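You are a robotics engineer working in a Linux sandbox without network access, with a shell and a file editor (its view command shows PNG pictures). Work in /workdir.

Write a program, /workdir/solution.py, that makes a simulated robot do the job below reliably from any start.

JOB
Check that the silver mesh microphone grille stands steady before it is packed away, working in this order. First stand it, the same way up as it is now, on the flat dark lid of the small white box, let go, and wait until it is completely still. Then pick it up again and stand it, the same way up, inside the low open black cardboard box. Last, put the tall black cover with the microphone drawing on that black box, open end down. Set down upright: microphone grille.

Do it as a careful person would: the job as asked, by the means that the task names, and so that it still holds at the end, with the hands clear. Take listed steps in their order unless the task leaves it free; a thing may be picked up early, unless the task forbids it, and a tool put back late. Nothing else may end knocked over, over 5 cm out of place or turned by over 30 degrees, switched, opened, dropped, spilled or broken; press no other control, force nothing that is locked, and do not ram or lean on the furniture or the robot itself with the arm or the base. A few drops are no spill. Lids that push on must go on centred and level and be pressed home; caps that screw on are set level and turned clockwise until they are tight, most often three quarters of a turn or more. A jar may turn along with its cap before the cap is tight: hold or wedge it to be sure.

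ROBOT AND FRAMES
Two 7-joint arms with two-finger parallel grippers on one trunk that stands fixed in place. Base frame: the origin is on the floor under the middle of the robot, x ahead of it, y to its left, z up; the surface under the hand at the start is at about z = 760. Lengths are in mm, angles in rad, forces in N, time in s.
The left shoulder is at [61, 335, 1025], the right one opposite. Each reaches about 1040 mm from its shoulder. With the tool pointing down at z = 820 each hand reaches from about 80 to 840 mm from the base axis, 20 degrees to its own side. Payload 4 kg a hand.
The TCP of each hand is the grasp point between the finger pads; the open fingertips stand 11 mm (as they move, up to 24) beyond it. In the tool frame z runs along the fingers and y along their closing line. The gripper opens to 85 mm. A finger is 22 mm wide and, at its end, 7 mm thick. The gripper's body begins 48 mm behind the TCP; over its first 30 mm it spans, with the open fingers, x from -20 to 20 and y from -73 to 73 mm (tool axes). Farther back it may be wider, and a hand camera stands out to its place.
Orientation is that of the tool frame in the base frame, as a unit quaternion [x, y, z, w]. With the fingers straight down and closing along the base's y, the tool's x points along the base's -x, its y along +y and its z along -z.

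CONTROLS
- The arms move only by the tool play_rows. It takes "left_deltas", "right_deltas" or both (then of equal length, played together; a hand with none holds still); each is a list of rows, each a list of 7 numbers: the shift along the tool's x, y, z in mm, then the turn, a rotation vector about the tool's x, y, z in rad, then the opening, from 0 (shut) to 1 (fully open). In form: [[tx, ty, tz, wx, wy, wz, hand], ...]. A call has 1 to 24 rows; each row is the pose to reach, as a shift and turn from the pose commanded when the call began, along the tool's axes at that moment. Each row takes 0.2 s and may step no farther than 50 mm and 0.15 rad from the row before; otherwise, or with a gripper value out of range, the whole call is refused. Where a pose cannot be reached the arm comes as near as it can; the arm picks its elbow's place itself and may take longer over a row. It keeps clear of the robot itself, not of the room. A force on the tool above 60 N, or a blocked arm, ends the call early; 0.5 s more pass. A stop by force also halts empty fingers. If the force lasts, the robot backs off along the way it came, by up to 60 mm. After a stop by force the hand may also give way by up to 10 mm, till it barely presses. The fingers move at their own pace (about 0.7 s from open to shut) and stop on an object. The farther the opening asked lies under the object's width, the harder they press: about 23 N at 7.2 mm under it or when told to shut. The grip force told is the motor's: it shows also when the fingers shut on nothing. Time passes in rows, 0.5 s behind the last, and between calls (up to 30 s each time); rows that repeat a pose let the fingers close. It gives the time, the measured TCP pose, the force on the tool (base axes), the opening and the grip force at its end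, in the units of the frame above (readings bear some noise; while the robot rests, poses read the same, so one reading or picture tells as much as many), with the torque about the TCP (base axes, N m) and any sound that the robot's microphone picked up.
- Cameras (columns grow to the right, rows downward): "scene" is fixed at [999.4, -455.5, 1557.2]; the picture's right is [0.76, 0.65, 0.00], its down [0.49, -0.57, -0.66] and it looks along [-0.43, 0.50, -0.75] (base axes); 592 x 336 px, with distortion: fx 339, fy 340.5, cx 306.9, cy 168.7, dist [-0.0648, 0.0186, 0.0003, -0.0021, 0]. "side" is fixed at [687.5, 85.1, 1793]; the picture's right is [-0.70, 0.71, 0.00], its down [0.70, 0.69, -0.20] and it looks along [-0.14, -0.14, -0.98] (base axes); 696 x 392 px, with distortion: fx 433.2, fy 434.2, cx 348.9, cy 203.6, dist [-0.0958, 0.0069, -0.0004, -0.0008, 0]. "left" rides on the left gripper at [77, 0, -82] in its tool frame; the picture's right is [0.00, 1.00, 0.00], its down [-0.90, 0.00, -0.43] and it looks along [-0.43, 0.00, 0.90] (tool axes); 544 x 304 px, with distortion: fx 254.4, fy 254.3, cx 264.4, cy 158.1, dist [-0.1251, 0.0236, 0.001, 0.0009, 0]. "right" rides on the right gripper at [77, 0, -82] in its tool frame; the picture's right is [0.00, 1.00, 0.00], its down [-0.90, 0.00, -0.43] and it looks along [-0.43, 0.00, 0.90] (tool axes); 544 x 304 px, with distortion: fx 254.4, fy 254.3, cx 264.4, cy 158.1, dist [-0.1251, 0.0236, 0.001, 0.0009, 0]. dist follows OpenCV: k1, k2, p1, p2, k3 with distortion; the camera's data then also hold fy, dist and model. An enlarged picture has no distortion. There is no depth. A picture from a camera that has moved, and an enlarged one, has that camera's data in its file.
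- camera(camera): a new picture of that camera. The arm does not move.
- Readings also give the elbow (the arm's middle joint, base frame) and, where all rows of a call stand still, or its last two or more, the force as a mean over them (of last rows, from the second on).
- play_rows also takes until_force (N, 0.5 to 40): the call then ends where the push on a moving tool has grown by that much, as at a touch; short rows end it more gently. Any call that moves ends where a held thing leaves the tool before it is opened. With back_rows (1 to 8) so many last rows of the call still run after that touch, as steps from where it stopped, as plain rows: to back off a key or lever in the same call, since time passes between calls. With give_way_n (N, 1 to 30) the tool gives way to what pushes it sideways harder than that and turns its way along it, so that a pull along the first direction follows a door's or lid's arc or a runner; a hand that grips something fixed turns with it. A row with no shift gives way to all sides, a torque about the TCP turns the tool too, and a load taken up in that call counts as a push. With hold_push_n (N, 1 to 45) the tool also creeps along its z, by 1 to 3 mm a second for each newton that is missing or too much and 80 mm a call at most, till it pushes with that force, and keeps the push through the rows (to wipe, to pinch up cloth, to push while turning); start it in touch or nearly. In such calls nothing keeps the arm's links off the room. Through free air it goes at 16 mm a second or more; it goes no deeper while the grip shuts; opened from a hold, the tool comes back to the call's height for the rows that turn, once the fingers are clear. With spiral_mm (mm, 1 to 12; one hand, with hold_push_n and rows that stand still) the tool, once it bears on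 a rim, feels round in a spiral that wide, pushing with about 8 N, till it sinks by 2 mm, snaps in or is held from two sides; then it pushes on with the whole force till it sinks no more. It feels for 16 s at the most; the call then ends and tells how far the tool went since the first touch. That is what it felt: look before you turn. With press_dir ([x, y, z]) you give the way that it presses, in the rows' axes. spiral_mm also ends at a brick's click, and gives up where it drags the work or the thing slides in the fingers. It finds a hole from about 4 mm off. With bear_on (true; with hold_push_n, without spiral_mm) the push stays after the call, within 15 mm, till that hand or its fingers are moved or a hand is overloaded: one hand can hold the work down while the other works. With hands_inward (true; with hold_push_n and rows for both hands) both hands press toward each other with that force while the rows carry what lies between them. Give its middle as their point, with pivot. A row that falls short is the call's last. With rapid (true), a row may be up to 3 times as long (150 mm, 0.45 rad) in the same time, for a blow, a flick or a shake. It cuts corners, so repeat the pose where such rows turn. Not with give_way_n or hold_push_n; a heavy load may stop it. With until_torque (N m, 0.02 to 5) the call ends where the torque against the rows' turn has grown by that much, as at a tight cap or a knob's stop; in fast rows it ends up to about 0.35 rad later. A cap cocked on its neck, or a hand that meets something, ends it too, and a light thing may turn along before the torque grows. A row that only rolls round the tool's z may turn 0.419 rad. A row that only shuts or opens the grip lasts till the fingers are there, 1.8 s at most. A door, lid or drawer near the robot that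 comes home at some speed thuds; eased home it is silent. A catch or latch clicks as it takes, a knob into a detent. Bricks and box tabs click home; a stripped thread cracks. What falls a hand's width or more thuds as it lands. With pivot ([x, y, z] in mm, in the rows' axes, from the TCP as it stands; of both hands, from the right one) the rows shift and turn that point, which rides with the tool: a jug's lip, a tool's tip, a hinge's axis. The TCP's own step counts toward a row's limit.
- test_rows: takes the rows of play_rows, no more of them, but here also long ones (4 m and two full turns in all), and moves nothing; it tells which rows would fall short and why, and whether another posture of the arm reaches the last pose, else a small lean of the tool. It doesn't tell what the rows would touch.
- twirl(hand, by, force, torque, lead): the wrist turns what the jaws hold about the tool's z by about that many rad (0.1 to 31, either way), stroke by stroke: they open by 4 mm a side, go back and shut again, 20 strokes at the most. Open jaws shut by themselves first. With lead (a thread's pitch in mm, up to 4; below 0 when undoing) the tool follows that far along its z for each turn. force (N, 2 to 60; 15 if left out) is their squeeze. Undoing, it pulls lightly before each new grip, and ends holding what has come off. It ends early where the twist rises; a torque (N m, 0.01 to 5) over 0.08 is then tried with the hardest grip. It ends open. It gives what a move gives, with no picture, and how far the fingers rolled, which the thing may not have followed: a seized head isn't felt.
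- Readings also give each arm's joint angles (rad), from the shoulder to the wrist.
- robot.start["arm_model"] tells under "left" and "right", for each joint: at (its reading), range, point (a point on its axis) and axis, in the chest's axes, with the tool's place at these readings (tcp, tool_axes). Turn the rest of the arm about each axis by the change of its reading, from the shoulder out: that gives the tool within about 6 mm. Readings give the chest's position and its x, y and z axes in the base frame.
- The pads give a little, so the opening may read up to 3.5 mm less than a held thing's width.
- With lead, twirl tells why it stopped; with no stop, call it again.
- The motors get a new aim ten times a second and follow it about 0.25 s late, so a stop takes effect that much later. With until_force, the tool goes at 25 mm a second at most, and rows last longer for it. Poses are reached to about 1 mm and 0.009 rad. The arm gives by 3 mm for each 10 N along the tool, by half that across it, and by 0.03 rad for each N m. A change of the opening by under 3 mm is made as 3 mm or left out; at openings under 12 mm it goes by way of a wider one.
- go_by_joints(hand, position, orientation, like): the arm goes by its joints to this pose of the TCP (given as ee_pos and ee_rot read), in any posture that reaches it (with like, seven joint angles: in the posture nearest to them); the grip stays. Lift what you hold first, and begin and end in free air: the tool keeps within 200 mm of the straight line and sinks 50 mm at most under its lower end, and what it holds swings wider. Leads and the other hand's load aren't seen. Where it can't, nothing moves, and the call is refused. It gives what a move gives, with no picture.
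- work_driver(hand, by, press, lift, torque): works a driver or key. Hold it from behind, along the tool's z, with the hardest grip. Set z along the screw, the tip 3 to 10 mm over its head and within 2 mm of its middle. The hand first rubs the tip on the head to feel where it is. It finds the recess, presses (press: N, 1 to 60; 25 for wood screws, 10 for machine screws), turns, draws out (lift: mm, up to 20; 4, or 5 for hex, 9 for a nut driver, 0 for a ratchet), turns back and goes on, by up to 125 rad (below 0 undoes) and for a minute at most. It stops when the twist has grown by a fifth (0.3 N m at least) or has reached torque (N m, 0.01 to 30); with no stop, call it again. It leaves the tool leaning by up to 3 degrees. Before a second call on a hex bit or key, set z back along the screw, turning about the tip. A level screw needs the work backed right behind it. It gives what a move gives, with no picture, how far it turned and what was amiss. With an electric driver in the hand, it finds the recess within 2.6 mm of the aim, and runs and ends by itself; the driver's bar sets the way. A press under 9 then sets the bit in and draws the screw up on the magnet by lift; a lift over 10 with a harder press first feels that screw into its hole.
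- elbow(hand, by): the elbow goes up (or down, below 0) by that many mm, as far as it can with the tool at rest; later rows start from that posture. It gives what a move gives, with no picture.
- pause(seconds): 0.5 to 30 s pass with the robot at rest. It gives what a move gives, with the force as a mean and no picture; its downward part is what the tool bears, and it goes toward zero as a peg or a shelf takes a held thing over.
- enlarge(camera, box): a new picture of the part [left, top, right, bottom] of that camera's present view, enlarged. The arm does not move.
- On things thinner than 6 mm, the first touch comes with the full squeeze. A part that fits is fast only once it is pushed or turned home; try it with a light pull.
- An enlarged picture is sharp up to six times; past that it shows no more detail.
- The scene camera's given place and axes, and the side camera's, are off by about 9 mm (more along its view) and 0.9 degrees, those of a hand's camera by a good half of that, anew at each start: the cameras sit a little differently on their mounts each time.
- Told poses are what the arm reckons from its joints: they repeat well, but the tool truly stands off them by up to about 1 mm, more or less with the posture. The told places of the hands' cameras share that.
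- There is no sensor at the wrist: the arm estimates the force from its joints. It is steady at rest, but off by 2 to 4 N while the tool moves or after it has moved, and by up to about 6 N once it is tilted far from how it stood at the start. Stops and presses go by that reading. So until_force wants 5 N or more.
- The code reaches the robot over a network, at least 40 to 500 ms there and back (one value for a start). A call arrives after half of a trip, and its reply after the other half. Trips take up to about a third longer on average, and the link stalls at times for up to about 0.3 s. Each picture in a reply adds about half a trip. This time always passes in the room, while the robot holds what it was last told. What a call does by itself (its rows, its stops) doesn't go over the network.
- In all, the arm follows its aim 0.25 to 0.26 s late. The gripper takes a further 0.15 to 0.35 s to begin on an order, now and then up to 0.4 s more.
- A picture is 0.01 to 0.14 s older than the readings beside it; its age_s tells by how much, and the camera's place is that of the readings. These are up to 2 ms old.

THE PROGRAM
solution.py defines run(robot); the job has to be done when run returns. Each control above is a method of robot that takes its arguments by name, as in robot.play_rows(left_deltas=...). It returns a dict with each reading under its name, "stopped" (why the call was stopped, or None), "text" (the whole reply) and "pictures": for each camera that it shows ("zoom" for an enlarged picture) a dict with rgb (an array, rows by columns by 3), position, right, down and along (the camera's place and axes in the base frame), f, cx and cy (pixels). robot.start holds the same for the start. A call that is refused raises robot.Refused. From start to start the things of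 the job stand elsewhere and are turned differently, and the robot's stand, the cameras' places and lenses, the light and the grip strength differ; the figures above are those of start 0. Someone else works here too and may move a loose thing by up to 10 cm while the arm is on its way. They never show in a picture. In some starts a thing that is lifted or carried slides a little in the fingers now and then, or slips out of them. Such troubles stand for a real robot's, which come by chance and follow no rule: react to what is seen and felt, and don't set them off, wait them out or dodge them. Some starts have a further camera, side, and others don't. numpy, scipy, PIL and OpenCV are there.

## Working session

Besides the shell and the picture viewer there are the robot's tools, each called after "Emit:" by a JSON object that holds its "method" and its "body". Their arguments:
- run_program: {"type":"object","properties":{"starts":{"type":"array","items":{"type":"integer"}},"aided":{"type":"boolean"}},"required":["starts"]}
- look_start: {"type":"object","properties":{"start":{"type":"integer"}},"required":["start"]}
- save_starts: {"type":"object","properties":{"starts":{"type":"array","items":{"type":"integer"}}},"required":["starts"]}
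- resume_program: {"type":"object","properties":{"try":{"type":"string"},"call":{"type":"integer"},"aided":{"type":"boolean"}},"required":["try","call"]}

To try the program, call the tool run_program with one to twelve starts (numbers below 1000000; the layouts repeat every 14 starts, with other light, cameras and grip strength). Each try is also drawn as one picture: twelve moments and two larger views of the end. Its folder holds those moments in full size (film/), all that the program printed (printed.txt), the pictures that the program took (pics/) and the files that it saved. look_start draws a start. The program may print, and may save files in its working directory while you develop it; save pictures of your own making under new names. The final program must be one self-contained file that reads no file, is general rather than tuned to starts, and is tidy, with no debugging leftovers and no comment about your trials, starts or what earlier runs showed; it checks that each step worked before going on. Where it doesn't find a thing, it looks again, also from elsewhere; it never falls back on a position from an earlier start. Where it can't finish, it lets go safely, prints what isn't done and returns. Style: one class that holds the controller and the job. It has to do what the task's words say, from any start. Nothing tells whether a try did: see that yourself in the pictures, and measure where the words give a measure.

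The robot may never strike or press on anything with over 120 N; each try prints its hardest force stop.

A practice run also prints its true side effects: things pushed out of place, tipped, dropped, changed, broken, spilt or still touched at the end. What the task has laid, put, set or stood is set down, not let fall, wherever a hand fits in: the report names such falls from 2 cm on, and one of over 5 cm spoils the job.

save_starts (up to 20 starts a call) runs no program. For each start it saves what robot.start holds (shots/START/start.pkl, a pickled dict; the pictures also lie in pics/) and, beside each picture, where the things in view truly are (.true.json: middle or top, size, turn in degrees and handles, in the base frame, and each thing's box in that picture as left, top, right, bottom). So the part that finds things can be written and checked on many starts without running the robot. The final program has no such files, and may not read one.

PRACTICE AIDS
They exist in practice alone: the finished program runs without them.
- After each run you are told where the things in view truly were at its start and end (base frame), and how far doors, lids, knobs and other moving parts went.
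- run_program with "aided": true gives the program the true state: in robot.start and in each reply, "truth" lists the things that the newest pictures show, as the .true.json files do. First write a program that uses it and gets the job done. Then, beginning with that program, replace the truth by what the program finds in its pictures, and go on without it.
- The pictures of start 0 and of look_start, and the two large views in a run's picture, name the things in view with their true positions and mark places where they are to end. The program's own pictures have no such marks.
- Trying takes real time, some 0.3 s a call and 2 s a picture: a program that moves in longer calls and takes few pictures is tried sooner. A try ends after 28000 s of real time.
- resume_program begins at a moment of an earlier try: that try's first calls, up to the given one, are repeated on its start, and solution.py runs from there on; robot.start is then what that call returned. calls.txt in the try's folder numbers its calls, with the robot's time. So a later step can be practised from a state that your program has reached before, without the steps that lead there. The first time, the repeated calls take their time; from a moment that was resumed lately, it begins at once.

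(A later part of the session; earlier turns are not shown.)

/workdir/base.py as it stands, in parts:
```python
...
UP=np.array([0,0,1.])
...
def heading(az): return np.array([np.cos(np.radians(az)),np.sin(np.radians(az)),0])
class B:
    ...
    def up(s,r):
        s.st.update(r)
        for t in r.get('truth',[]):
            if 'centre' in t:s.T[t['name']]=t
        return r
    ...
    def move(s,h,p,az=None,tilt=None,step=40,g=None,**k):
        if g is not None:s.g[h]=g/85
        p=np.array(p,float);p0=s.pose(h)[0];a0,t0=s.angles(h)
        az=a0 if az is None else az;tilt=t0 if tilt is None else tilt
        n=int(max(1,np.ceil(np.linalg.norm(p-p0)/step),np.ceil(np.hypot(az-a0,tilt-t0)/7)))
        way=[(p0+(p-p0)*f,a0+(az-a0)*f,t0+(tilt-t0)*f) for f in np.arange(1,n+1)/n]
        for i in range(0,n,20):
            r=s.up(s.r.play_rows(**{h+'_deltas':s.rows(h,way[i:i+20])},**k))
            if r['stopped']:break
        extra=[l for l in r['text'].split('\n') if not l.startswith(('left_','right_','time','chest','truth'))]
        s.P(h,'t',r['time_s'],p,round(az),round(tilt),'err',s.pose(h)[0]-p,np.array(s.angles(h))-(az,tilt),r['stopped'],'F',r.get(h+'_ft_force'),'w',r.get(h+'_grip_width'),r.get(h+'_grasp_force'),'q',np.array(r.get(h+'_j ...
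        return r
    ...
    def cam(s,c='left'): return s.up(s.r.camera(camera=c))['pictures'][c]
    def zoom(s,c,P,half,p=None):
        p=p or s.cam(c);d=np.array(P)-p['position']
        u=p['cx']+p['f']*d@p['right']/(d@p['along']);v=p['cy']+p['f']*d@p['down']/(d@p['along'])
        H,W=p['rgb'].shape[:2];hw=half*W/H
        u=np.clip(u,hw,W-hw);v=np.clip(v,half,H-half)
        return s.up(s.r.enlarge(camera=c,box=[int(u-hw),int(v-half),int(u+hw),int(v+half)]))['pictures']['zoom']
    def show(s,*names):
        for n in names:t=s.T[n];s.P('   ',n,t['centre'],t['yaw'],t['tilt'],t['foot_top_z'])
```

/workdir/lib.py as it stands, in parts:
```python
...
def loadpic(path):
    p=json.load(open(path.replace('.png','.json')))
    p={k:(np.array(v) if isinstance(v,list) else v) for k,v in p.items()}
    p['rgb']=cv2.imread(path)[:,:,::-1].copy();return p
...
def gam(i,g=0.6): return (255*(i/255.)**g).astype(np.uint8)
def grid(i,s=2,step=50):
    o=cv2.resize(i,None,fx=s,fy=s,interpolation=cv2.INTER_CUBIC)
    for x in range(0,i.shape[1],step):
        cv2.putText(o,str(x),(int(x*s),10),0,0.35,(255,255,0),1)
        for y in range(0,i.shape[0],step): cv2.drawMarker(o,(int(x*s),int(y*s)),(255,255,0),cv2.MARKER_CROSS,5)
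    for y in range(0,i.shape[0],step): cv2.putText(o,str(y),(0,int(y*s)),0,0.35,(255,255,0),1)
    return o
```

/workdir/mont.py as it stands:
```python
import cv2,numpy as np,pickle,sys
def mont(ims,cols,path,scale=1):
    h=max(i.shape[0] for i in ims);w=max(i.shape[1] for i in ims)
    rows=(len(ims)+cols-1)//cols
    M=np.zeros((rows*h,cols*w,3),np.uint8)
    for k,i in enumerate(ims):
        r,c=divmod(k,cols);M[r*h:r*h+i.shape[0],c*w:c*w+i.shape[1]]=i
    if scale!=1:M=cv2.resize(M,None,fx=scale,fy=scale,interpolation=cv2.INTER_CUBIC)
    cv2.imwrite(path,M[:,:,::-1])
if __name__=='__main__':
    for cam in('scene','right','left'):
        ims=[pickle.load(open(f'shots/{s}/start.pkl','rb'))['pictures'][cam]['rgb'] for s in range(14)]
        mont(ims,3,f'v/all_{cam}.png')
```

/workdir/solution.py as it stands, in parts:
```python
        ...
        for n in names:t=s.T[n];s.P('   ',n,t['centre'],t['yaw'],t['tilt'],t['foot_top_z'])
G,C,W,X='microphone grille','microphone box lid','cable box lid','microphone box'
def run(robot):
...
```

```bash
cd /workdir; sed -e "s/microphone //; s/ None / /; s/\[\]//" runs/004_start0/log.txt | cut -c1-900
```

```text
right t 2.3 [ 330. -335. 1330.] -180 0 err [ 22.7  38.6 -48.1] [ 0.1 -0.2] F [-0.2, -0.2, -0.7] w 85.1 0.0 q [-0.1  0.  -0.3  1.   0.   2.1  3. ] el [  77. -338. 1445.] ['right hand out of reach, approached as far as the arm can: row 6 (row 6: joint 6 at its end (1 is at the shoulder); short by 28.0 mm and 0.0 rad)', "right joints allow a turn about the tool's z of: [5.934, 0.0]"]
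left t 5.8 [ 420.  120. 1080.] -110 15 err [ 0.1  0.3 -0.3] [ 0.2 -0. ] F [1.3, 1.3, -0.4] w 85.1 0.1 q [ 0.1  0.3 -0.3  1.5 -0.2  1.4  1.6] el [ 164.  321. 1432.] ["left joints allow a turn about the tool's z of: [1.571, -4.887]"]
left t 8.8 [ 380.   60. 1080.] -50 30 err [-0.7 -0.4  1. ] [-0.2  0.2] F [1.2, 2.3, -1.5] w 85.1 0.1 q [ 0.2 -0.1 -0.3  1.9 -0.3  0.8  0.4] el [  30.  343. 1444.] ["left joints allow a turn about the tool's z of: [2.618, -3.491]"]
left t 12.4 [ 400.   40. 1060.] 10 35 err [ 1.2  0.2 -0.6] [0.1 0.3] F [1.7, 2.1, -0.4] w 85.1 0.0 q [ 0.6  0.2 -0.6  1.8  0.8  1.1 -1.7] el [ 135.  283. 1436.] ["left joints allow a turn about the tool's z of: [5.061, -1.396]"]
left t 14.8 [ 600.   60. 1040.] -25 50 err [-1.5 -0.5 -1.8] [-0.2 -0.3] F [1.6, 2.7, -0.5] w 85.1 0.2 q [ 0.2  0.3 -0.4  1.9  1.2  0.2 -1.2] el [ 183.  311. 1427.] ["left joints allow a turn about the tool's z of: [4.363, -4.363]"]
left t 17.4 [700. -20. 980.] -5 60 err [1.3 0.3 1. ] [ 0.3 -0.3] F [1.7, 5.5, -0.4] w 85.1 0.1 q [ 0.6  0.7 -0.2  1.6  1.8  0.6 -2.1] el [ 283.  180. 1348.] ["left joints allow a turn about the tool's z of: [6.283, -1.047]"]
left t 19.8 [ 520.   50. 1020.] -30 55 err [-0.3  0.7 -0.8] [0.1 0.6] F [2.5, 4.5, -1.2] w 85.1 0.2 q [ 0.1  0.2 -0.5  2.2  2.6  0.3 -2.6] el [ 158.  325. 1434.] ["left joints allow a turn about the tool's z of: [6.109, -1.745]"]
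left t 22.5 [462.   46.1 959. ] -90 55 err [-0.9 -0.1  0. ] [-0.2  0. ] F [1.8, 2.7, -1.9] w 70.3 0.1 q [-0.7  0.9 -1.2  1.9  3.  -0.5 -1.7] el [ 321.  541. 1279.] ["left joints allow a turn about the tool's z of: [4.712, -2.094]"]
{'stopped': None, 'text': 'left hand would fall short: row 4 (row 4: joint 7 at its end (1 is at the shoulder); short by 116.0 mm and 0.0 rad; no clear posture reaches the last pose from here)', 'left hand would fall short': 'row 4 (row 4: joint 7 at its end (1 is at the shoulder); short by 116.0 mm and 0.0 rad; no clear posture reaches the last pose from here)', 'truth': [{'name': 'grille', 'centre': [462.0, 9.0, 787.0], 'size': [48.0, 46.0, 55.0], 'yaw': -81.0, 'tilt': 0, 'foot_top_z': [760.0, 815.0]}, {'name': 'cable box lid', 'centre': [868.0, -88.0, 807.0], 'size': [102.0, 87.0, 8.0], 'yaw': -112.0, 'tilt': 0, 'foot_top_z': [803.0, 811.0]}, {'name': 'microphone box', 'top': [893.0, 5.0, 764.0], 'size': [54.0, 100.0], 'yaw': -115.0}, {'name': 'microphone box lid', 'centre': [480.0, -93.0, 823.0], 'size': [71.0, 122.0, 126.0], 'yaw': -113.0, 'tilt': 0, 'foot_top_z': [760.0, 886.0]}, {
    grille [462.0, 9.0, 787.0] -81.0 0 [760.0, 815.0]
left t 24.7 [462.   36.1 859. ] -90 55 err [-0.5 -0.1 -0.2] [-0.3  0.1] F [1.2, 1.2, -1.9] w 70.3 0.1 q [-0.5  1.1 -1.   2.   2.8 -0.3 -1.3] el [ 375.  524. 1226.] ["left joints allow a turn about the tool's z of: [4.538, -2.443]"]
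    grille [462.0, 9.0, 787.0] -81.0 0 [760.0, 815.0]
left t 27.2 [462.   16.1 789. ] -90 55 err [-0.1  0.5 -0.5] [ 0.2 -0.2] F [1.1, 3.9, -0.9] w 70.3 0.1 q [-0.4  1.2 -0.9  2.   2.6 -0.2 -1. ] el [ 414.  509. 1165.] ["left joints allow a turn about the tool's z of: [4.363, -2.618]"]
    grille [462.0, 9.0, 787.0] -81.0 0 [760.0, 815.0]
grip 0 t 29.7 47.4 22.9 [1.0, 4.0, -0.8] None
    grille [462.0, 9.0, 788.0] -81.0 0 [760.0, 815.0]
left t 31.8 [462.   16.1 819. ] -90 55 err [0.3 0.2 0.2] [0.  0.3] F [2.0, 3.1, -1.5] w 47.4 22.7 q [-0.4  1.2 -0.9  2.   2.5 -0.2 -1. ] el [ 402.  504. 1198.] ["left joints allow a turn about the tool's z of: [4.538, -2.618]"]
    grille [462.0, 9.0, 818.0] -81.0 1 [790.0, 845.0]
left t 33.5 [462.   16.1 939. ] -90 55 err [-0.6 -0.6  0.3] [ 0.  -0.4] F [1.7, 2.8, -1.6] w 47.4 22.5 q [-0.5  0.8 -1.   1.9  2.5 -0.5 -1.2] el [ 328.  473. 1316.] ["left joints allow a turn about the tool's z of: [4.712, -2.269]"]
    grille [461.0, 8.0, 938.0] -81.0 0 [910.0, 965.0]
left t 36.8 [807.2 -59.6 940. ] -25 55 err [ 0.3  0.2 -0.8] [-0.2 -0.1] F [2.0, 4.2, -1.5] w 47.4 22.2 q [ 0.2  1.  -0.6  1.2  1.7  0.4 -1.4] el [ 404.  269. 1259.] ["left joints allow a turn about the tool's z of: [4.363, -1.745]"]
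    grille [814.0, -63.0, 937.0] -16.0 1 [910.0, 965.0]
    cable box lid [868.0, -88.0, 807.0] -112.0 0 [803.0, 811.0]
left t 38.7 [861.5 -85.  860. ] -25 55 err [ 0.1 -0.3  0.8] [0.2 0.2] F [2.4, 4.0, -0.5] w 47.4 22.3 q [ 0.3  1.2 -0.6  1.   1.7  0.4 -1.3] el [ 440.  230. 1175.] ["left joints allow a turn about the tool's z of: [4.189, -1.92]"]
    grille [869.0, -88.0, 859.0] -16.0 0 [831.0, 887.0]
    cable box lid [868.0, -88.0, 807.0] -112.0 0 [803.0, 811.0]
[861.6 -85.3 860.8]
left t 40.9 [860.6 -85.3 840.3] -25 55 err [ 0.6 -0.2  0. ] [-0.3  0.1] F [2.1, 4.1, -0.4] w 47.4 22.8 q [ 0.3  1.2 -0.6  1.   1.8  0.3 -1.3] el [ 443.  227. 1165.] ["left joints allow a turn about the tool's z of: [4.363, -2.793]"]
grip 66 t 42.3 66.2 0.1 [2.2, 3.4, -0.5] None
    grille [868.0, -89.0, 838.0] -17.0 0 [811.0, 866.0]
    cable box lid [868.0, -88.0, 807.0] -112.0 0 [803.0, 811.0]
left t 44.4 [833.4 -72.6 910.3] -25 55 err [-0.8 -0.4 -0.3] [ 0.2 -0.1] F [1.8, 2.9, -2.4] w 66.2 0.1 q [ 0.2  1.1 -0.6  1.1  1.7  0.4 -1.3] el [ 421.  250. 1225.] ["left joints allow a turn about the tool's z of: [4.363, -1.92]"]
    grille [868.0, -89.0, 838.0] -17.0 0 [811.0, 866.0]
    cable box lid [868.0, -88.0, 807.0] -112.0 0 [803.0, 811.0]
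grip 48 t 49.4 48.5 0.2 [2.0, 2.8, -2.5] None
left t 50.7 [857.  -83.9 891.1] -25 55 err [ 0.3 -0.   0.4] [0.2 0.1] F [1.4, 4.9, 0.2] w 48.5 0.1 q [ 0.3  1.2 -0.6  1.   1.6  0.4 -1.2] el [ 435.  238. 1193.] ["left joints allow a turn about the tool's z of: [4.189, -1.92]"]
left t 51.7 [857.  -83.9 881.1] -25 55 err [ 0.1 -0.   0.1] [-0.4 -0.1] F [1.7, 3.8, -0.5] w 48.5 0.1 q [ 0.3  1.2 -0.6  1.   1.6  0.4 -1.2] el [ 437.  239. 1188.] ["left joints allow a turn about the tool's z of: [4.189, -1.92]"]
grip 0 t 53.6 31.4 22.7 [1.8, 3.9, -0.5] None
    grille [868.0, -89.0, 839.0] -17.0 0 [811.0, 866.0]
left t 55.7 [857.  -83.9 893.1] -25 55 err [ 0.1  0.4 -0.2] [ 0.2 -0. ] F [2.9, 3.5, -2.4] w 31.4 22.6 q [ 0.3  1.2 -0.6  1.   1.6  0.4 -1.2] el [ 434.  238. 1194.] ["left joints allow a turn about the tool's z of: [4.189, -1.92]"]
    grille [869.0, -88.0, 850.0] -16.0 1 [822.0, 878.0]
    box [893.0, 5.0, 785.0] -115.0 0 [760.0, 810.0]
left t 58.1 [868.4  16.5 893.1] -25 55 err [-0.2 -0.8 -0.3] [0.2 0.1] F [2.1, 3.2, -1.9] w 31.4 22.8 q [ 0.1  1.1 -0.6  1.2  1.7  0.3 -1.2] el [ 433.  308. 1219.] ["left joints allow a turn about the tool's z of: [5.934, -2.967]"]
    grille [880.0, 11.0, 850.0] -16.0 1 [822.0, 878.0]
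    box [893.0, 5.0, 785.0] -115.0 0 [760.0, 810.0]
left t 60.1 [868.4  16.5 844.1] -25 55 err [0.9 0.7 0.6] [-0.4  0.4] F [2.4, 3.6, -1.5] w 31.4 23.2 q [ 0.   1.2 -0.7  1.2  2.   0.3 -1.5] el [ 450.  318. 1183.] ["left joints allow a turn about the tool's z of: [5.934, -2.967]"]
    grille [880.0, 11.0, 801.0] -17.0 1 [773.0, 829.0]
    box [893.0, 5.0, 785.0] -115.0 0 [760.0, 810.0]
left t 62.4 [868.4  16.5 834.1] -25 55 err [-0.5 -0.5  0.4] [ 0.1 -0. ] F [3.2, 4.2, -0.1] w 31.4 22.9 q [ 0.1  1.2 -0.7  1.2  2.1  0.3 -1.5] el [ 452.  315. 1177.] ["left joints allow a turn about the tool's z of: [5.934, -2.967]"]
grip 42 t 64.5 42.5 0.0 [2.2, 3.2, -2.4] None
    grille [878.0, 9.0, 791.0] -19.0 0 [764.0, 819.0]
    box [892.0, 3.0, 785.0] -114.0 0 [760.0, 810.0]
left t 66.7 [841.2  29.1 914.1] -25 55 err [-0.8 -0.2 -0.5] [ 0.2 -0. ] F [2.9, 4.0, -1.8] w 42.5 0.0 q [ 0.   1.  -0.6  1.3  1.8  0.3 -1.4] el [ 416.  325. 1249.] ["left joints allow a turn about the tool's z of: [5.934, -2.967]"]
    grille [878.0, 9.0, 791.0] -19.0 0 [764.0, 819.0]
    box [892.0, 3.0, 785.0] -114.0 0 [760.0, 810.0]
left t 69.8 [ 600.   30. 1020.] -25 55 err [1.1 1.2 0.1] [ 0. -0.] F [2.4, 4.9, -0.8] w 85.1 0.1 q [-0.1  0.5 -1.   2.   2.   0.6 -1.9] el [ 268.  366. 1389.] ["left joints allow a turn about the tool's z of: [6.109, -2.094]"]
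left t 72.2 [425.8 -70.  980.5] -23 55 err [-1.   0.7 -0.2] [-0.   0.1] F [2.4, 3.6, -3.0] w 85.1 0.1 q [ 0.4  0.6 -1.   2.2  1.9  1.1 -2.2] el [ 273.  241. 1377.] ["left joints allow a turn about the tool's z of: [5.411, -0.873]"]
    box lid [480.0, -93.0, 823.0] -113.0 0 [760.0, 886.0]
left t 73.8 [444.2 -77.8 915.5] -23 55 err [ 0.1 -1.2  0.2] [-0.2 -0. ] F [2.7, 4.1, -1.2] w 85.1 0.0 q [ 0.5  0.8 -0.9  2.2  2.1  1.2 -2.4] el [ 320.  199. 1328.] ["left joints allow a turn about the tool's z of: [6.283, -1.222]"]
left t 75.8 [444.2 -77.8 870.5] -23 55 err [-0.2  0.   0.1] [-0.2 -0.1] F [2.4, 4.4, -0.1] w 85.1 0.0 q [ 0.5  0.9 -0.8  2.2  2.2  1.3 -2.5] el [ 345.  171. 1291.] ["left joints allow a turn about the tool's z of: [6.283, -1.222]"]
    box lid [480.0, -93.0, 823.0] -113.0 0 [760.0, 886.0]
grip 0 t 78.1 66.2 19.7 [2.1, 5.1, 2.4] None
    box lid [481.0, -93.0, 823.0] -113.0 0 [760.0, 886.0]
left t 79.7 [444.2 -77.8 890.5] -23 55 err [ 0.3  0.3 -1.1] [0. 0.] F [2.8, 4.6, -1.9] w 65.9 18.6 q [ 0.5  0.8 -0.9  2.2  2.1  1.2 -2.4] el [ 335.  183. 1308.] ["left joints allow a turn about the tool's z of: [6.283, -1.222]"]
    box lid [482.0, -93.0, 841.0] -113.0 0 [778.0, 904.0]
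left t 81.3 [444.2 -77.8 960.5] -23 55 err [-0.2  0.3  0.6] [-0.1 -0.2] F [1.5, 3.5, -2.3] w 65.9 18.5 q [ 0.4  0.7 -1.   2.1  1.9  1.1 -2.2] el [ 292.  229. 1361.] ["left joints allow a turn about the tool's z of: [5.585, -0.873]"]
    box lid [481.0, -93.0, 912.0] -113.0 0 [849.0, 975.0]
left t 84.5 [703.9  46.6 974.5] -25 55 err [-0.   1.3  0.1] [0.  0.3] F [1.1, 4.5, -1.4] w 65.9 18.8 q [-0.1  0.7 -0.8  1.8  2.2  0.4 -1.8] el [ 338.  368. 1339.] ["left joints allow a turn about the tool's z of: [5.934, -2.793]"]
    box lid [741.0, 31.0, 926.0] -115.0 0 [863.0, 990.0]
    box [892.0, 3.0, 785.0] -114.0 0 [760.0, 810.0]
left t 86.8 [791.5 -49.5 954.5] -25 55 err [ 0.3 -0.4 -1. ] [0.3 0.1] F [2.5, 4.0, -1.5] w 65.9 18.5 q [ 0.2  0.9 -0.6  1.3  1.8  0.4 -1.4] el [ 392.  277. 1278.] ["left joints allow a turn about the tool's z of: [4.538, -1.745]"]
    box lid [828.0, -67.0, 905.0] -115.0 0 [842.0, 969.0]
    box [892.0, 3.0, 785.0] -114.0 0 [760.0, 810.0]
left t 88.8 [856.8  19.4 939.5] -25 55 err [-0.9 -0.1  0.4] [0.1 0.1] F [2.3, 4.5, -2.6] w 65.9 18.7 q [ 0.   1.  -0.7  1.2  1.5  0.3 -1.1] el [ 417.  321. 1248.] ["left joints allow a turn about the tool's z of: [4.014, -4.363]"]
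left t 89.8 [856.8  19.4 936.5] -25 55 err [ 0.9  0.3 -0.1] [-0.4 -0.4] F [2.5, 3.9, -2.6] w 65.9 19.1 q [ 0.   1.  -0.7  1.2  1.5  0.3 -1. ] el [ 420.  323. 1243.] ["left joints allow a turn about the tool's z of: [4.014, -4.363]"]
    box lid [894.0, 3.0, 888.0] -115.0 0 [824.0, 951.0]
    box [892.0, 3.0, 785.0] -114.0 0 [760.0, 810.0]
left t 93.6 [856.8  19.4 909.5] -25 55 err [-0.4 -0.3 12.4] [0.1 0. ] stopped in row 9 (left hand): the force on the tool changed by as much as was asked; the commanded pose now lies on the row's line, as far along as the tool got F [3.3, 3.2, -0.6] w 65.9 19.1 q [ 0.1  1.  -0.6  1.2  1.6  0.3 -1.2] el [ 419.  313. 1244.] ["left joints allow a turn about the tool's z of: [4.189, -1.92]", "stopped in row 9 (left hand): the force on the tool changed by as much as was asked; the commanded pose now lies on the row's line, as far along as the tool got"]
    box lid [893.0, 2.0, 873.0] -115.0 0 [810.0, 936.0]
    box [892.0, 3.0, 785.0] -114.0 0 [760.0, 810.0]
grip 85 t 95.5 85.1 0.1 [3.2, 3.3, -1.1] None
    box lid [893.0, 2.0, 873.0] -115.0 0 [810.0, 936.0]
    box [892.0, 3.0, 785.0] -114.0 0 [760.0, 810.0]
left t 97.5 [811.1  40.5 991.5] -25 55 err [ 0.5  0.8 -0.2] [0.  0.1] F [2.5, 3.5, -1.1] w 85.1 0.1 q [-0.   0.8 -0.7  1.4  1.5  0.3 -1.1] el [ 373.  340. 1305.] ["left joints allow a turn about the tool's z of: [4.189, -4.363]"]
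    box lid [893.0, 2.0, 873.0] -115.0 0 [810.0, 936.0]
    box [892.0, 3.0, 785.0] -114.0 0 [760.0, 810.0]
```

```bash
cd /workdir; ls runs/004_start0/pics | grep png | tr '\n' ' '; python3 -c "
from lib import *
f=sorted(glob.glob('runs/004_start0/pics/*.png'))[4:]
def lab(x):
    i=gam(loadpic(x)['rgb'],.6)[:304,:544].copy();cv2.putText(i,x.split('/')[-1][:3],(3,15),0,.5,(255,255,0),1);return i
ims=[lab(x) for x in f]
mont([ims[k] for k in (1,2,3,4,5,6,8,9,11,19,21,22,23,24,26)],3,'v/a.png',1);mont(ims[29:],3,'v/b.png',1)"
```

```text
000_left.png 000_right.png 000_scene.png 000_side.png 002_right.png 005_left.png 007_left.png 010_left.png 012_left.png 015_left.png 020_left.png 022_left.png 023_zoom.png 025_left.png 028_left.png 029_zoom.png 031_left.png 033_left.png 036_left.png 038_left.png 039_zoom.png 043_left.png 046_left.png 048_zoom.png 054_left.png 055_zoom.png 057_left.png 059_left.png 062_left.png 065_left.png 068_left.png 069_zoom.png 071_left.png 074_left.png 076_left.png 078_left.png 081_left.png 083_left.png 085_left.png 088_left.png 090_left.png 094_left.png 095_scene.png 096_zoom.png 098_left.png 101_left.png 103_left.png 104_scene.png 105_zoom.png 
```

View /workdir/v/a.png

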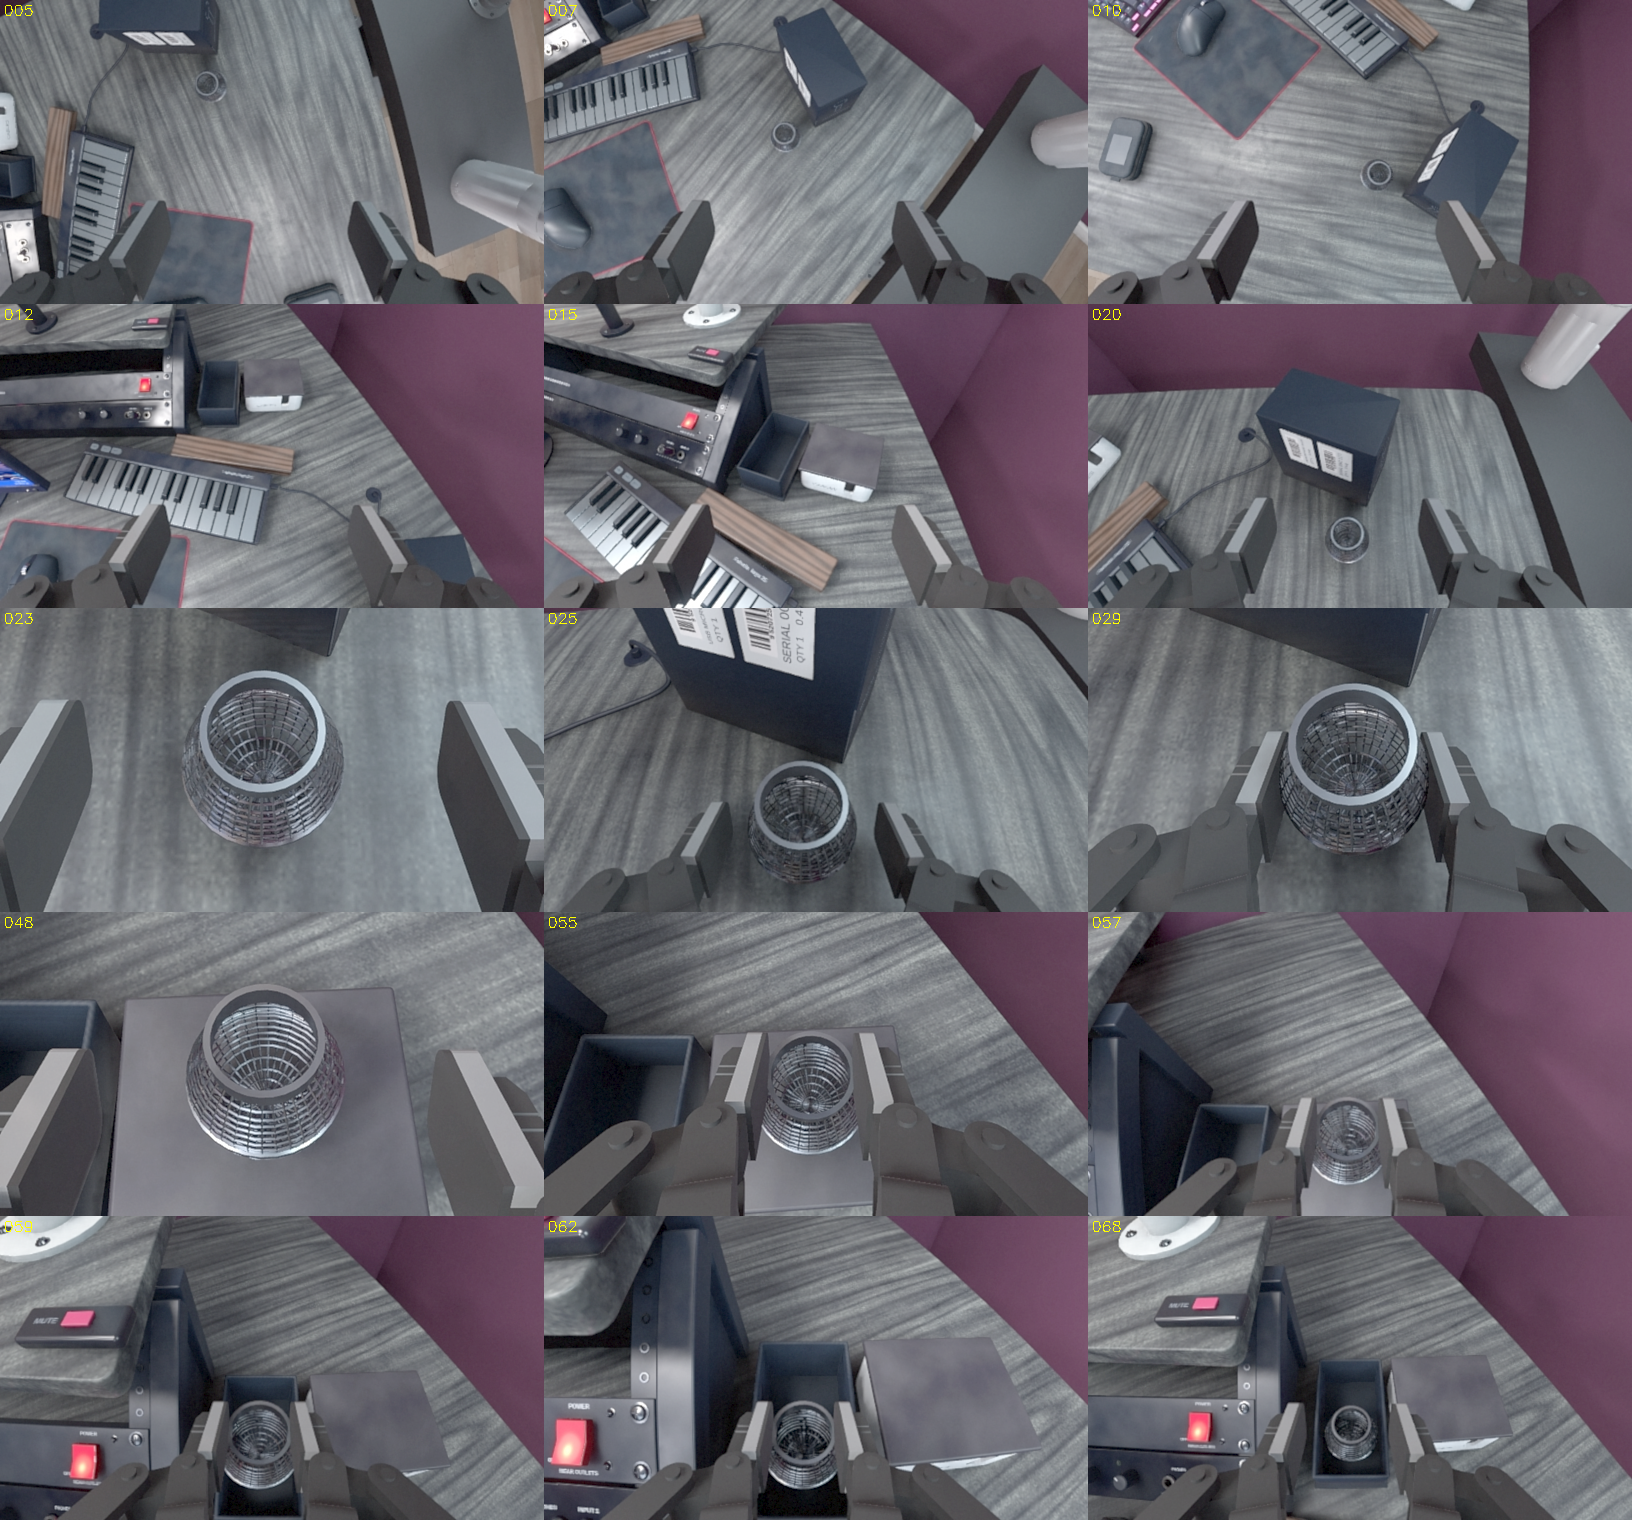

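View /workdir/v/b.png

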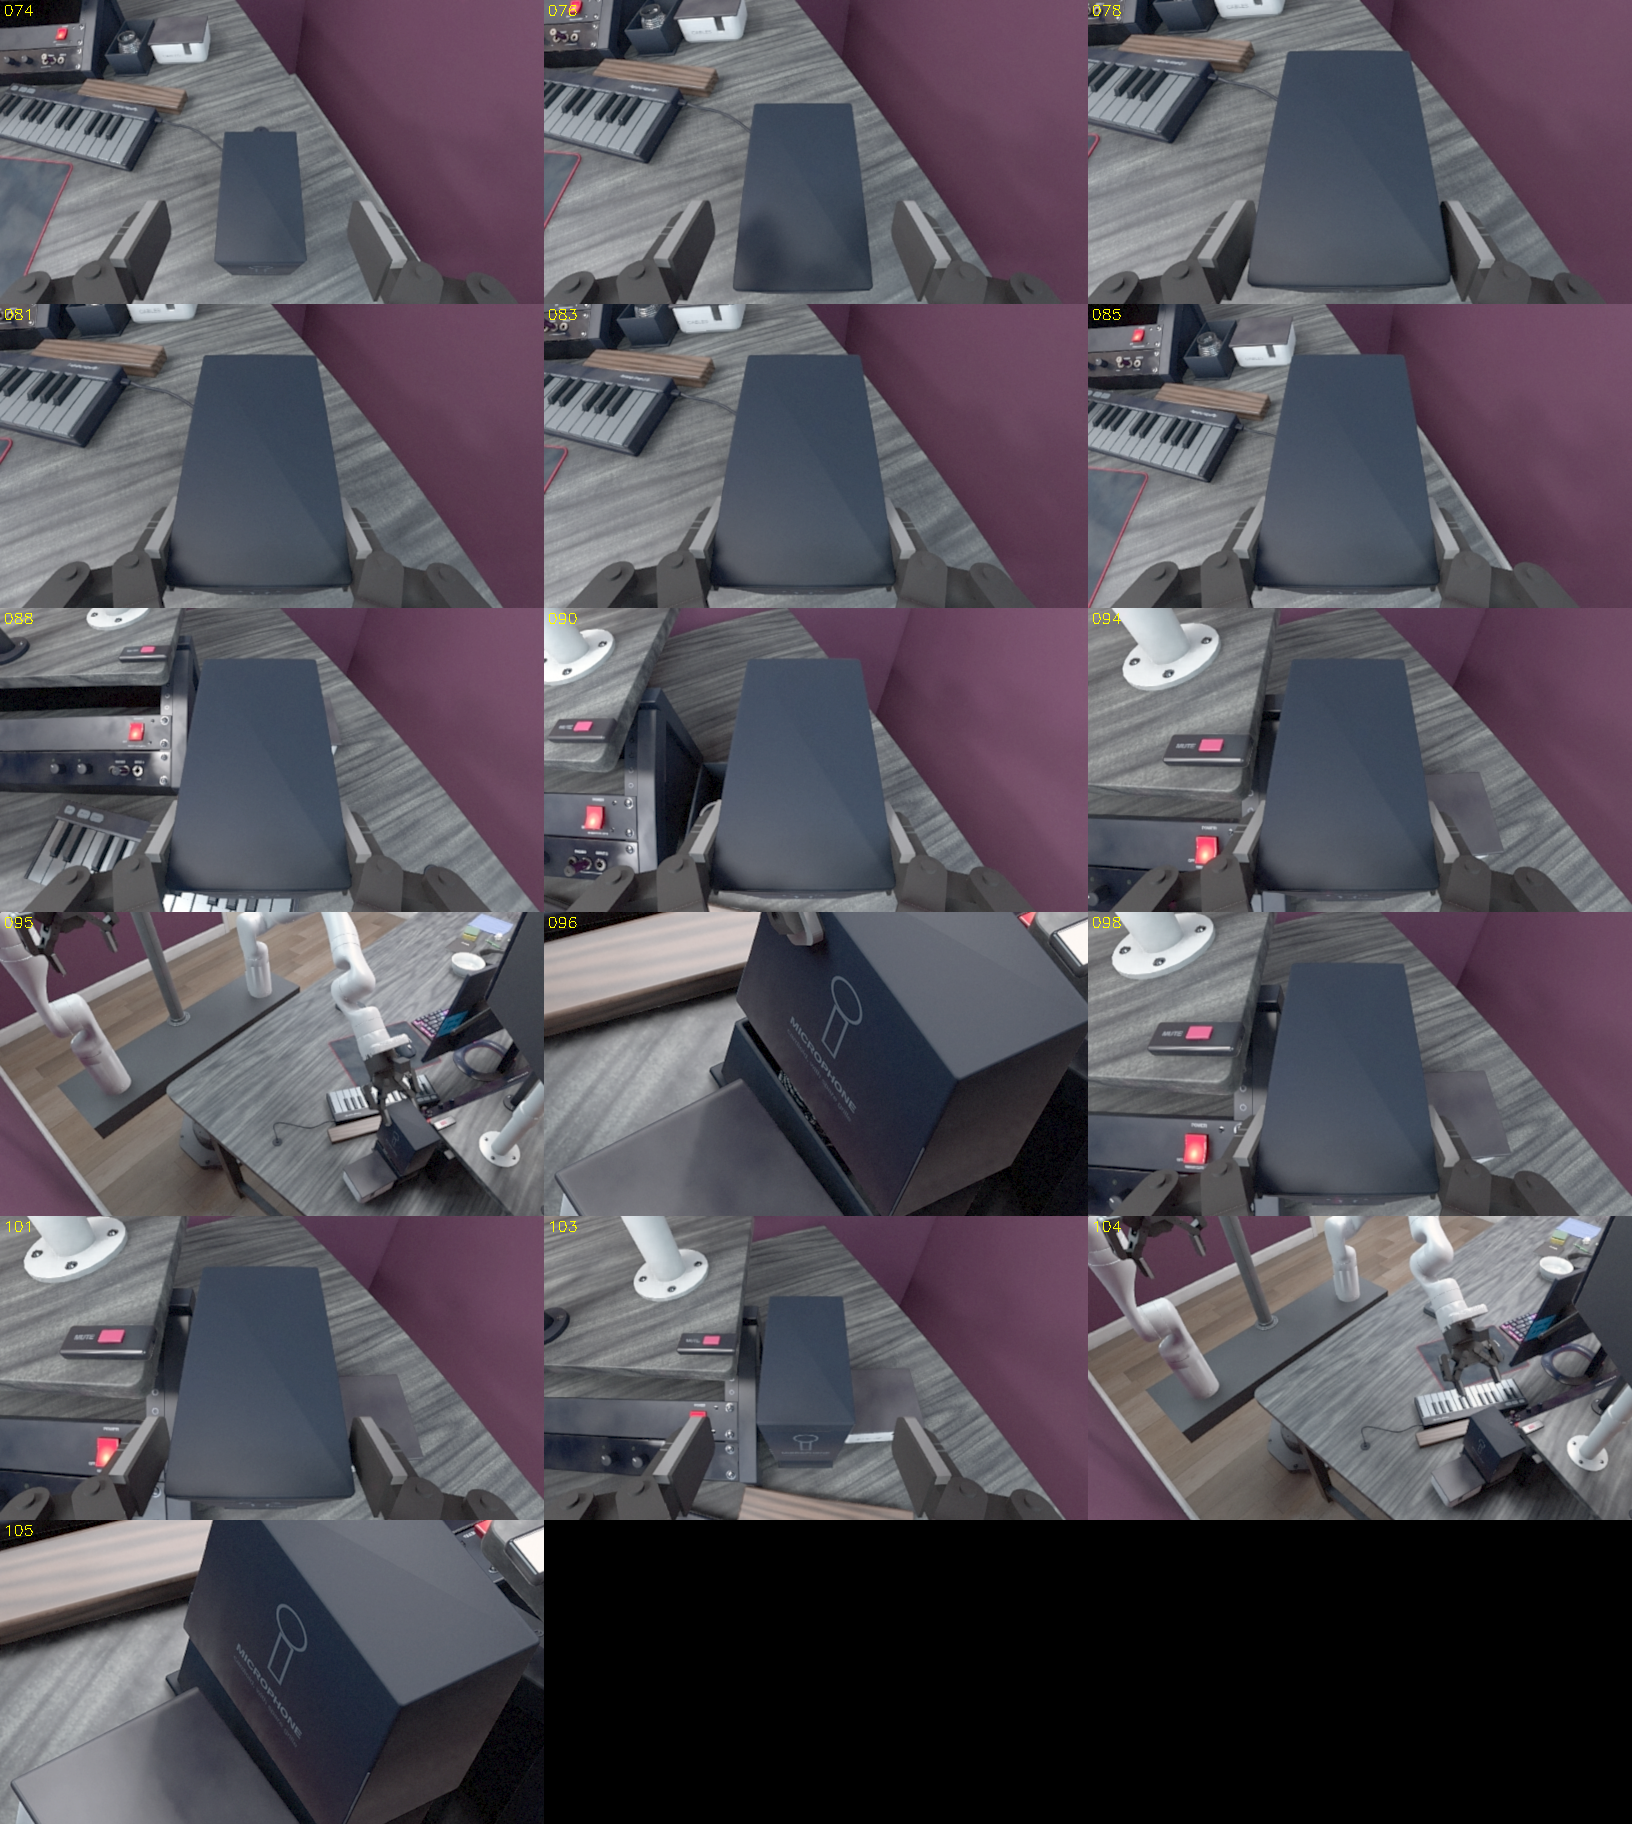

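```bash
cd /workdir; sed -n '66,82p' runs/004_start0/calls.txt | tr '\n' ';'; sed -i "s/if not l.startswith(('left_','right_','time','chest','truth'))/if not l.startswith(('left_','right_','time','chest','truth','stopped')) and 'joints allow' not in l/" base.py; cat base.py > solution.py; cat >> solution.py <<'E'
def run(robot):
    b=B(robot);L='left';b.g[L]=0
    b.move(L,[560,-60,1100],-40,80)
    robot_rows=[[0,0,0,0,0,np.pi*i/16,0] for i in range(1,17)]
    b.up(robot.play_rows(left_deltas=robot_rows))
    b.cam();b.show('microphone box lid')
    c=np.array(b.T['microphone box lid']['centre'])+heading(-40)*45+UP*45
    b.zoom('scene',c,45);b.zoom('side',c,55);b.zoom('scene',c,32)
E
```

```text
66 76.0 s camera;67 78.1 s play_rows;68 78.4 s camera;69 79.7 s play_rows;70 80.0 s camera;71 81.3 s play_rows;72 81.6 s camera;73 84.5 s play_rows;74 84.8 s camera;75 86.8 s play_rows;76 87.0 s camera;77 88.8 s play_rows;78 89.8 s play_rows;79 90.0 s camera;80 90.5 s camera;81 90.9 s enlarge;82 93.6 s play_rows;
```

Emit:
{"method": "resume_program", "body": {"try": "004_start0", "call": 72, "aided": true}}

```text
start 0: the program ran to its end; ended at 91 s after 9 calls; force stops 0; side effects: mic box lid is still touched; picture: runs/005_start0/film.png
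truly, at the start (base frame, mm): microphone grille middle [462.0, 9.0, 787.0], turned -81.0 degrees; cable box lid middle [868.0, -88.0, 807.0], turned -112.0 degrees; microphone box top [893.0, 5.0, 764.0], turned -115.0 degrees; microphone box lid middle [480.0, -93.0, 823.0], turned -113.0 degrees; microphone box middle [893.0, 5.0, 785.0], turned -115.0 degrees; top c piano key middle [662.0, 46.0, 783.0], turned to -0.0 degrees (shut 0.0, open 4.0); high b piano key middle [671.0, 63.0, 783.0], turned to -0.0 degrees (shut 0.0, open 4.0); high a piano key middle [681.0, 83.0, 783.0], turned to -0.0 degrees (shut 0.0, open 4.0); high g piano key middle [693.0, 100.0, 783.0], turned to -0.0 degrees (shut 0.0, open 4.0); music keyboard cord middle [621.0, -87.0, 768.0]; high a sharp piano key middle [697.0, 58.0, 787.0], turned to -0.0 degrees (shut 0.0, open 4.0); high f piano key middle [709.0, 114.0, 783.0], turned to -0.0 degrees (shut 0.0, open 4.0); high g sharp piano key middle [710.0, 75.0, 787.0], turned to -0.0 degrees (shut 0.0, open 4.0); high e piano key middle [720.0, 129.0, 783.0], turned to -0.0 degrees (shut 0.0, open 4.0); high f sharp piano key middle [722.0, 91.0, 787.0], turned to -0.0 degrees (shut 0.0, open 4.0); sticky note middle [834.0, 301.0, 1002.0], turned -112.0 degrees
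truly, at the end (base frame, mm): microphone grille middle [878.0, 9.0, 791.0], turned -19.0 degrees; cable box lid middle [868.0, -88.0, 807.0], turned -112.0 degrees; microphone box top [892.0, 3.0, 764.0], turned -114.0 degrees; microphone box lid middle [609.0, -99.0, 1105.0], turned 50.0 degrees; microphone box middle [892.0, 3.0, 785.0], turned -114.0 degrees; music keyboard cord middle [621.0, -87.0, 768.0]; top c piano key middle [662.0, 46.0, 783.0], turned to -0.0 degrees (shut 0.0, open 4.0); high b piano key middle [671.0, 63.0, 783.0], turned to -0.0 degrees (shut 0.0, open 4.0); high a sharp piano key middle [697.0, 58.0, 787.0], turned to -0.0 degrees (shut 0.0, open 4.0); high a piano key middle [681.0, 83.0, 783.0], turned to -0.0 degrees (shut 0.0, open 4.0); high g sharp piano key middle [710.0, 75.0, 787.0], turned to -0.0 degrees (shut 0.0, open 4.0); high g piano key middle [693.0, 100.0, 783.0], turned to -0.0 degrees (shut 0.0, open 4.0); high f sharp piano key middle [722.0, 91.0, 787.0], turned to -0.0 degrees (shut 0.0, open 4.0); high f piano key middle [709.0, 114.0, 783.0], turned to -0.0 degrees (shut 0.0, open 4.0); high e piano key middle [720.0, 129.0, 783.0], turned to -0.0 degrees (shut 0.0, open 4.0); wooden palm rest middle [773.0, 31.0, 770.0], turned -124.0 degrees
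truly, parts that move: top c piano key turns from 0 (shut) to 4 (open) degrees: -0 at the start, -0 to -0 on the way, -0 at the end; high b piano key turns from 0 (shut) to 4 (open) degrees: -0 at the start, -0 to -0 on the way, -0 at the end; high a piano key turns from 0 (shut) to 4 (open) degrees: -0 at the start, -0 to -0 on the way, -0 at the end; high g piano key turns from 0 (shut) to 4 (open) degrees: -0 at the start, -0 to -0 on the way, -0 at the end; high a sharp piano key turns from 0 (shut) to 4 (open) degrees: -0 at the start, -0 to -0 on the way, -0 at the end; high f piano key turns from 0 (shut) to 4 (open) degrees: -0 at the start, -0 to -0 on the way, -0 at the end; high g sharp piano key turns from 0 (shut) to 4 (open) degrees: -0 at the start, -0 to -0 on the way, -0 at the end; high e piano key turns from 0 (shut) to 4 (open) degrees: -0 at the start, -0 to -0 on the way, -0 at the end
```

```bash
cd /workdir; cat runs/005_start0/log.txt; python3 -c "
from lib import *
f=sorted(glob.glob('runs/005_start0/pics/*zoom.png'));print(f[-1],loadpic(f[-1])['f'],loadpic(f[-1])['position'])
mont([grid(gam(loadpic(f[-1])['rgb'],.5),2,50)],1,'v/a.png',1)"
```

```text
left t 83.6 [ 560.  -60. 1100.] -40 80 err [ 1.1  0.9 -0.4] [0.3 0.1] None F [2.8, 5.0, -3.1] w 65.9 19.0 q [-0.1  0.7 -1.1  2.2  2.8  0.9 -2.4] el [ 317.  377. 1355.] []
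    microphone box lid [609.0, -99.0, 1105.0] 50.0 135 [1018.0, 1193.0]
runs/005_start0/pics/096_zoom.png 1764.3 [ 999.4 -455.5 1557.2]
```

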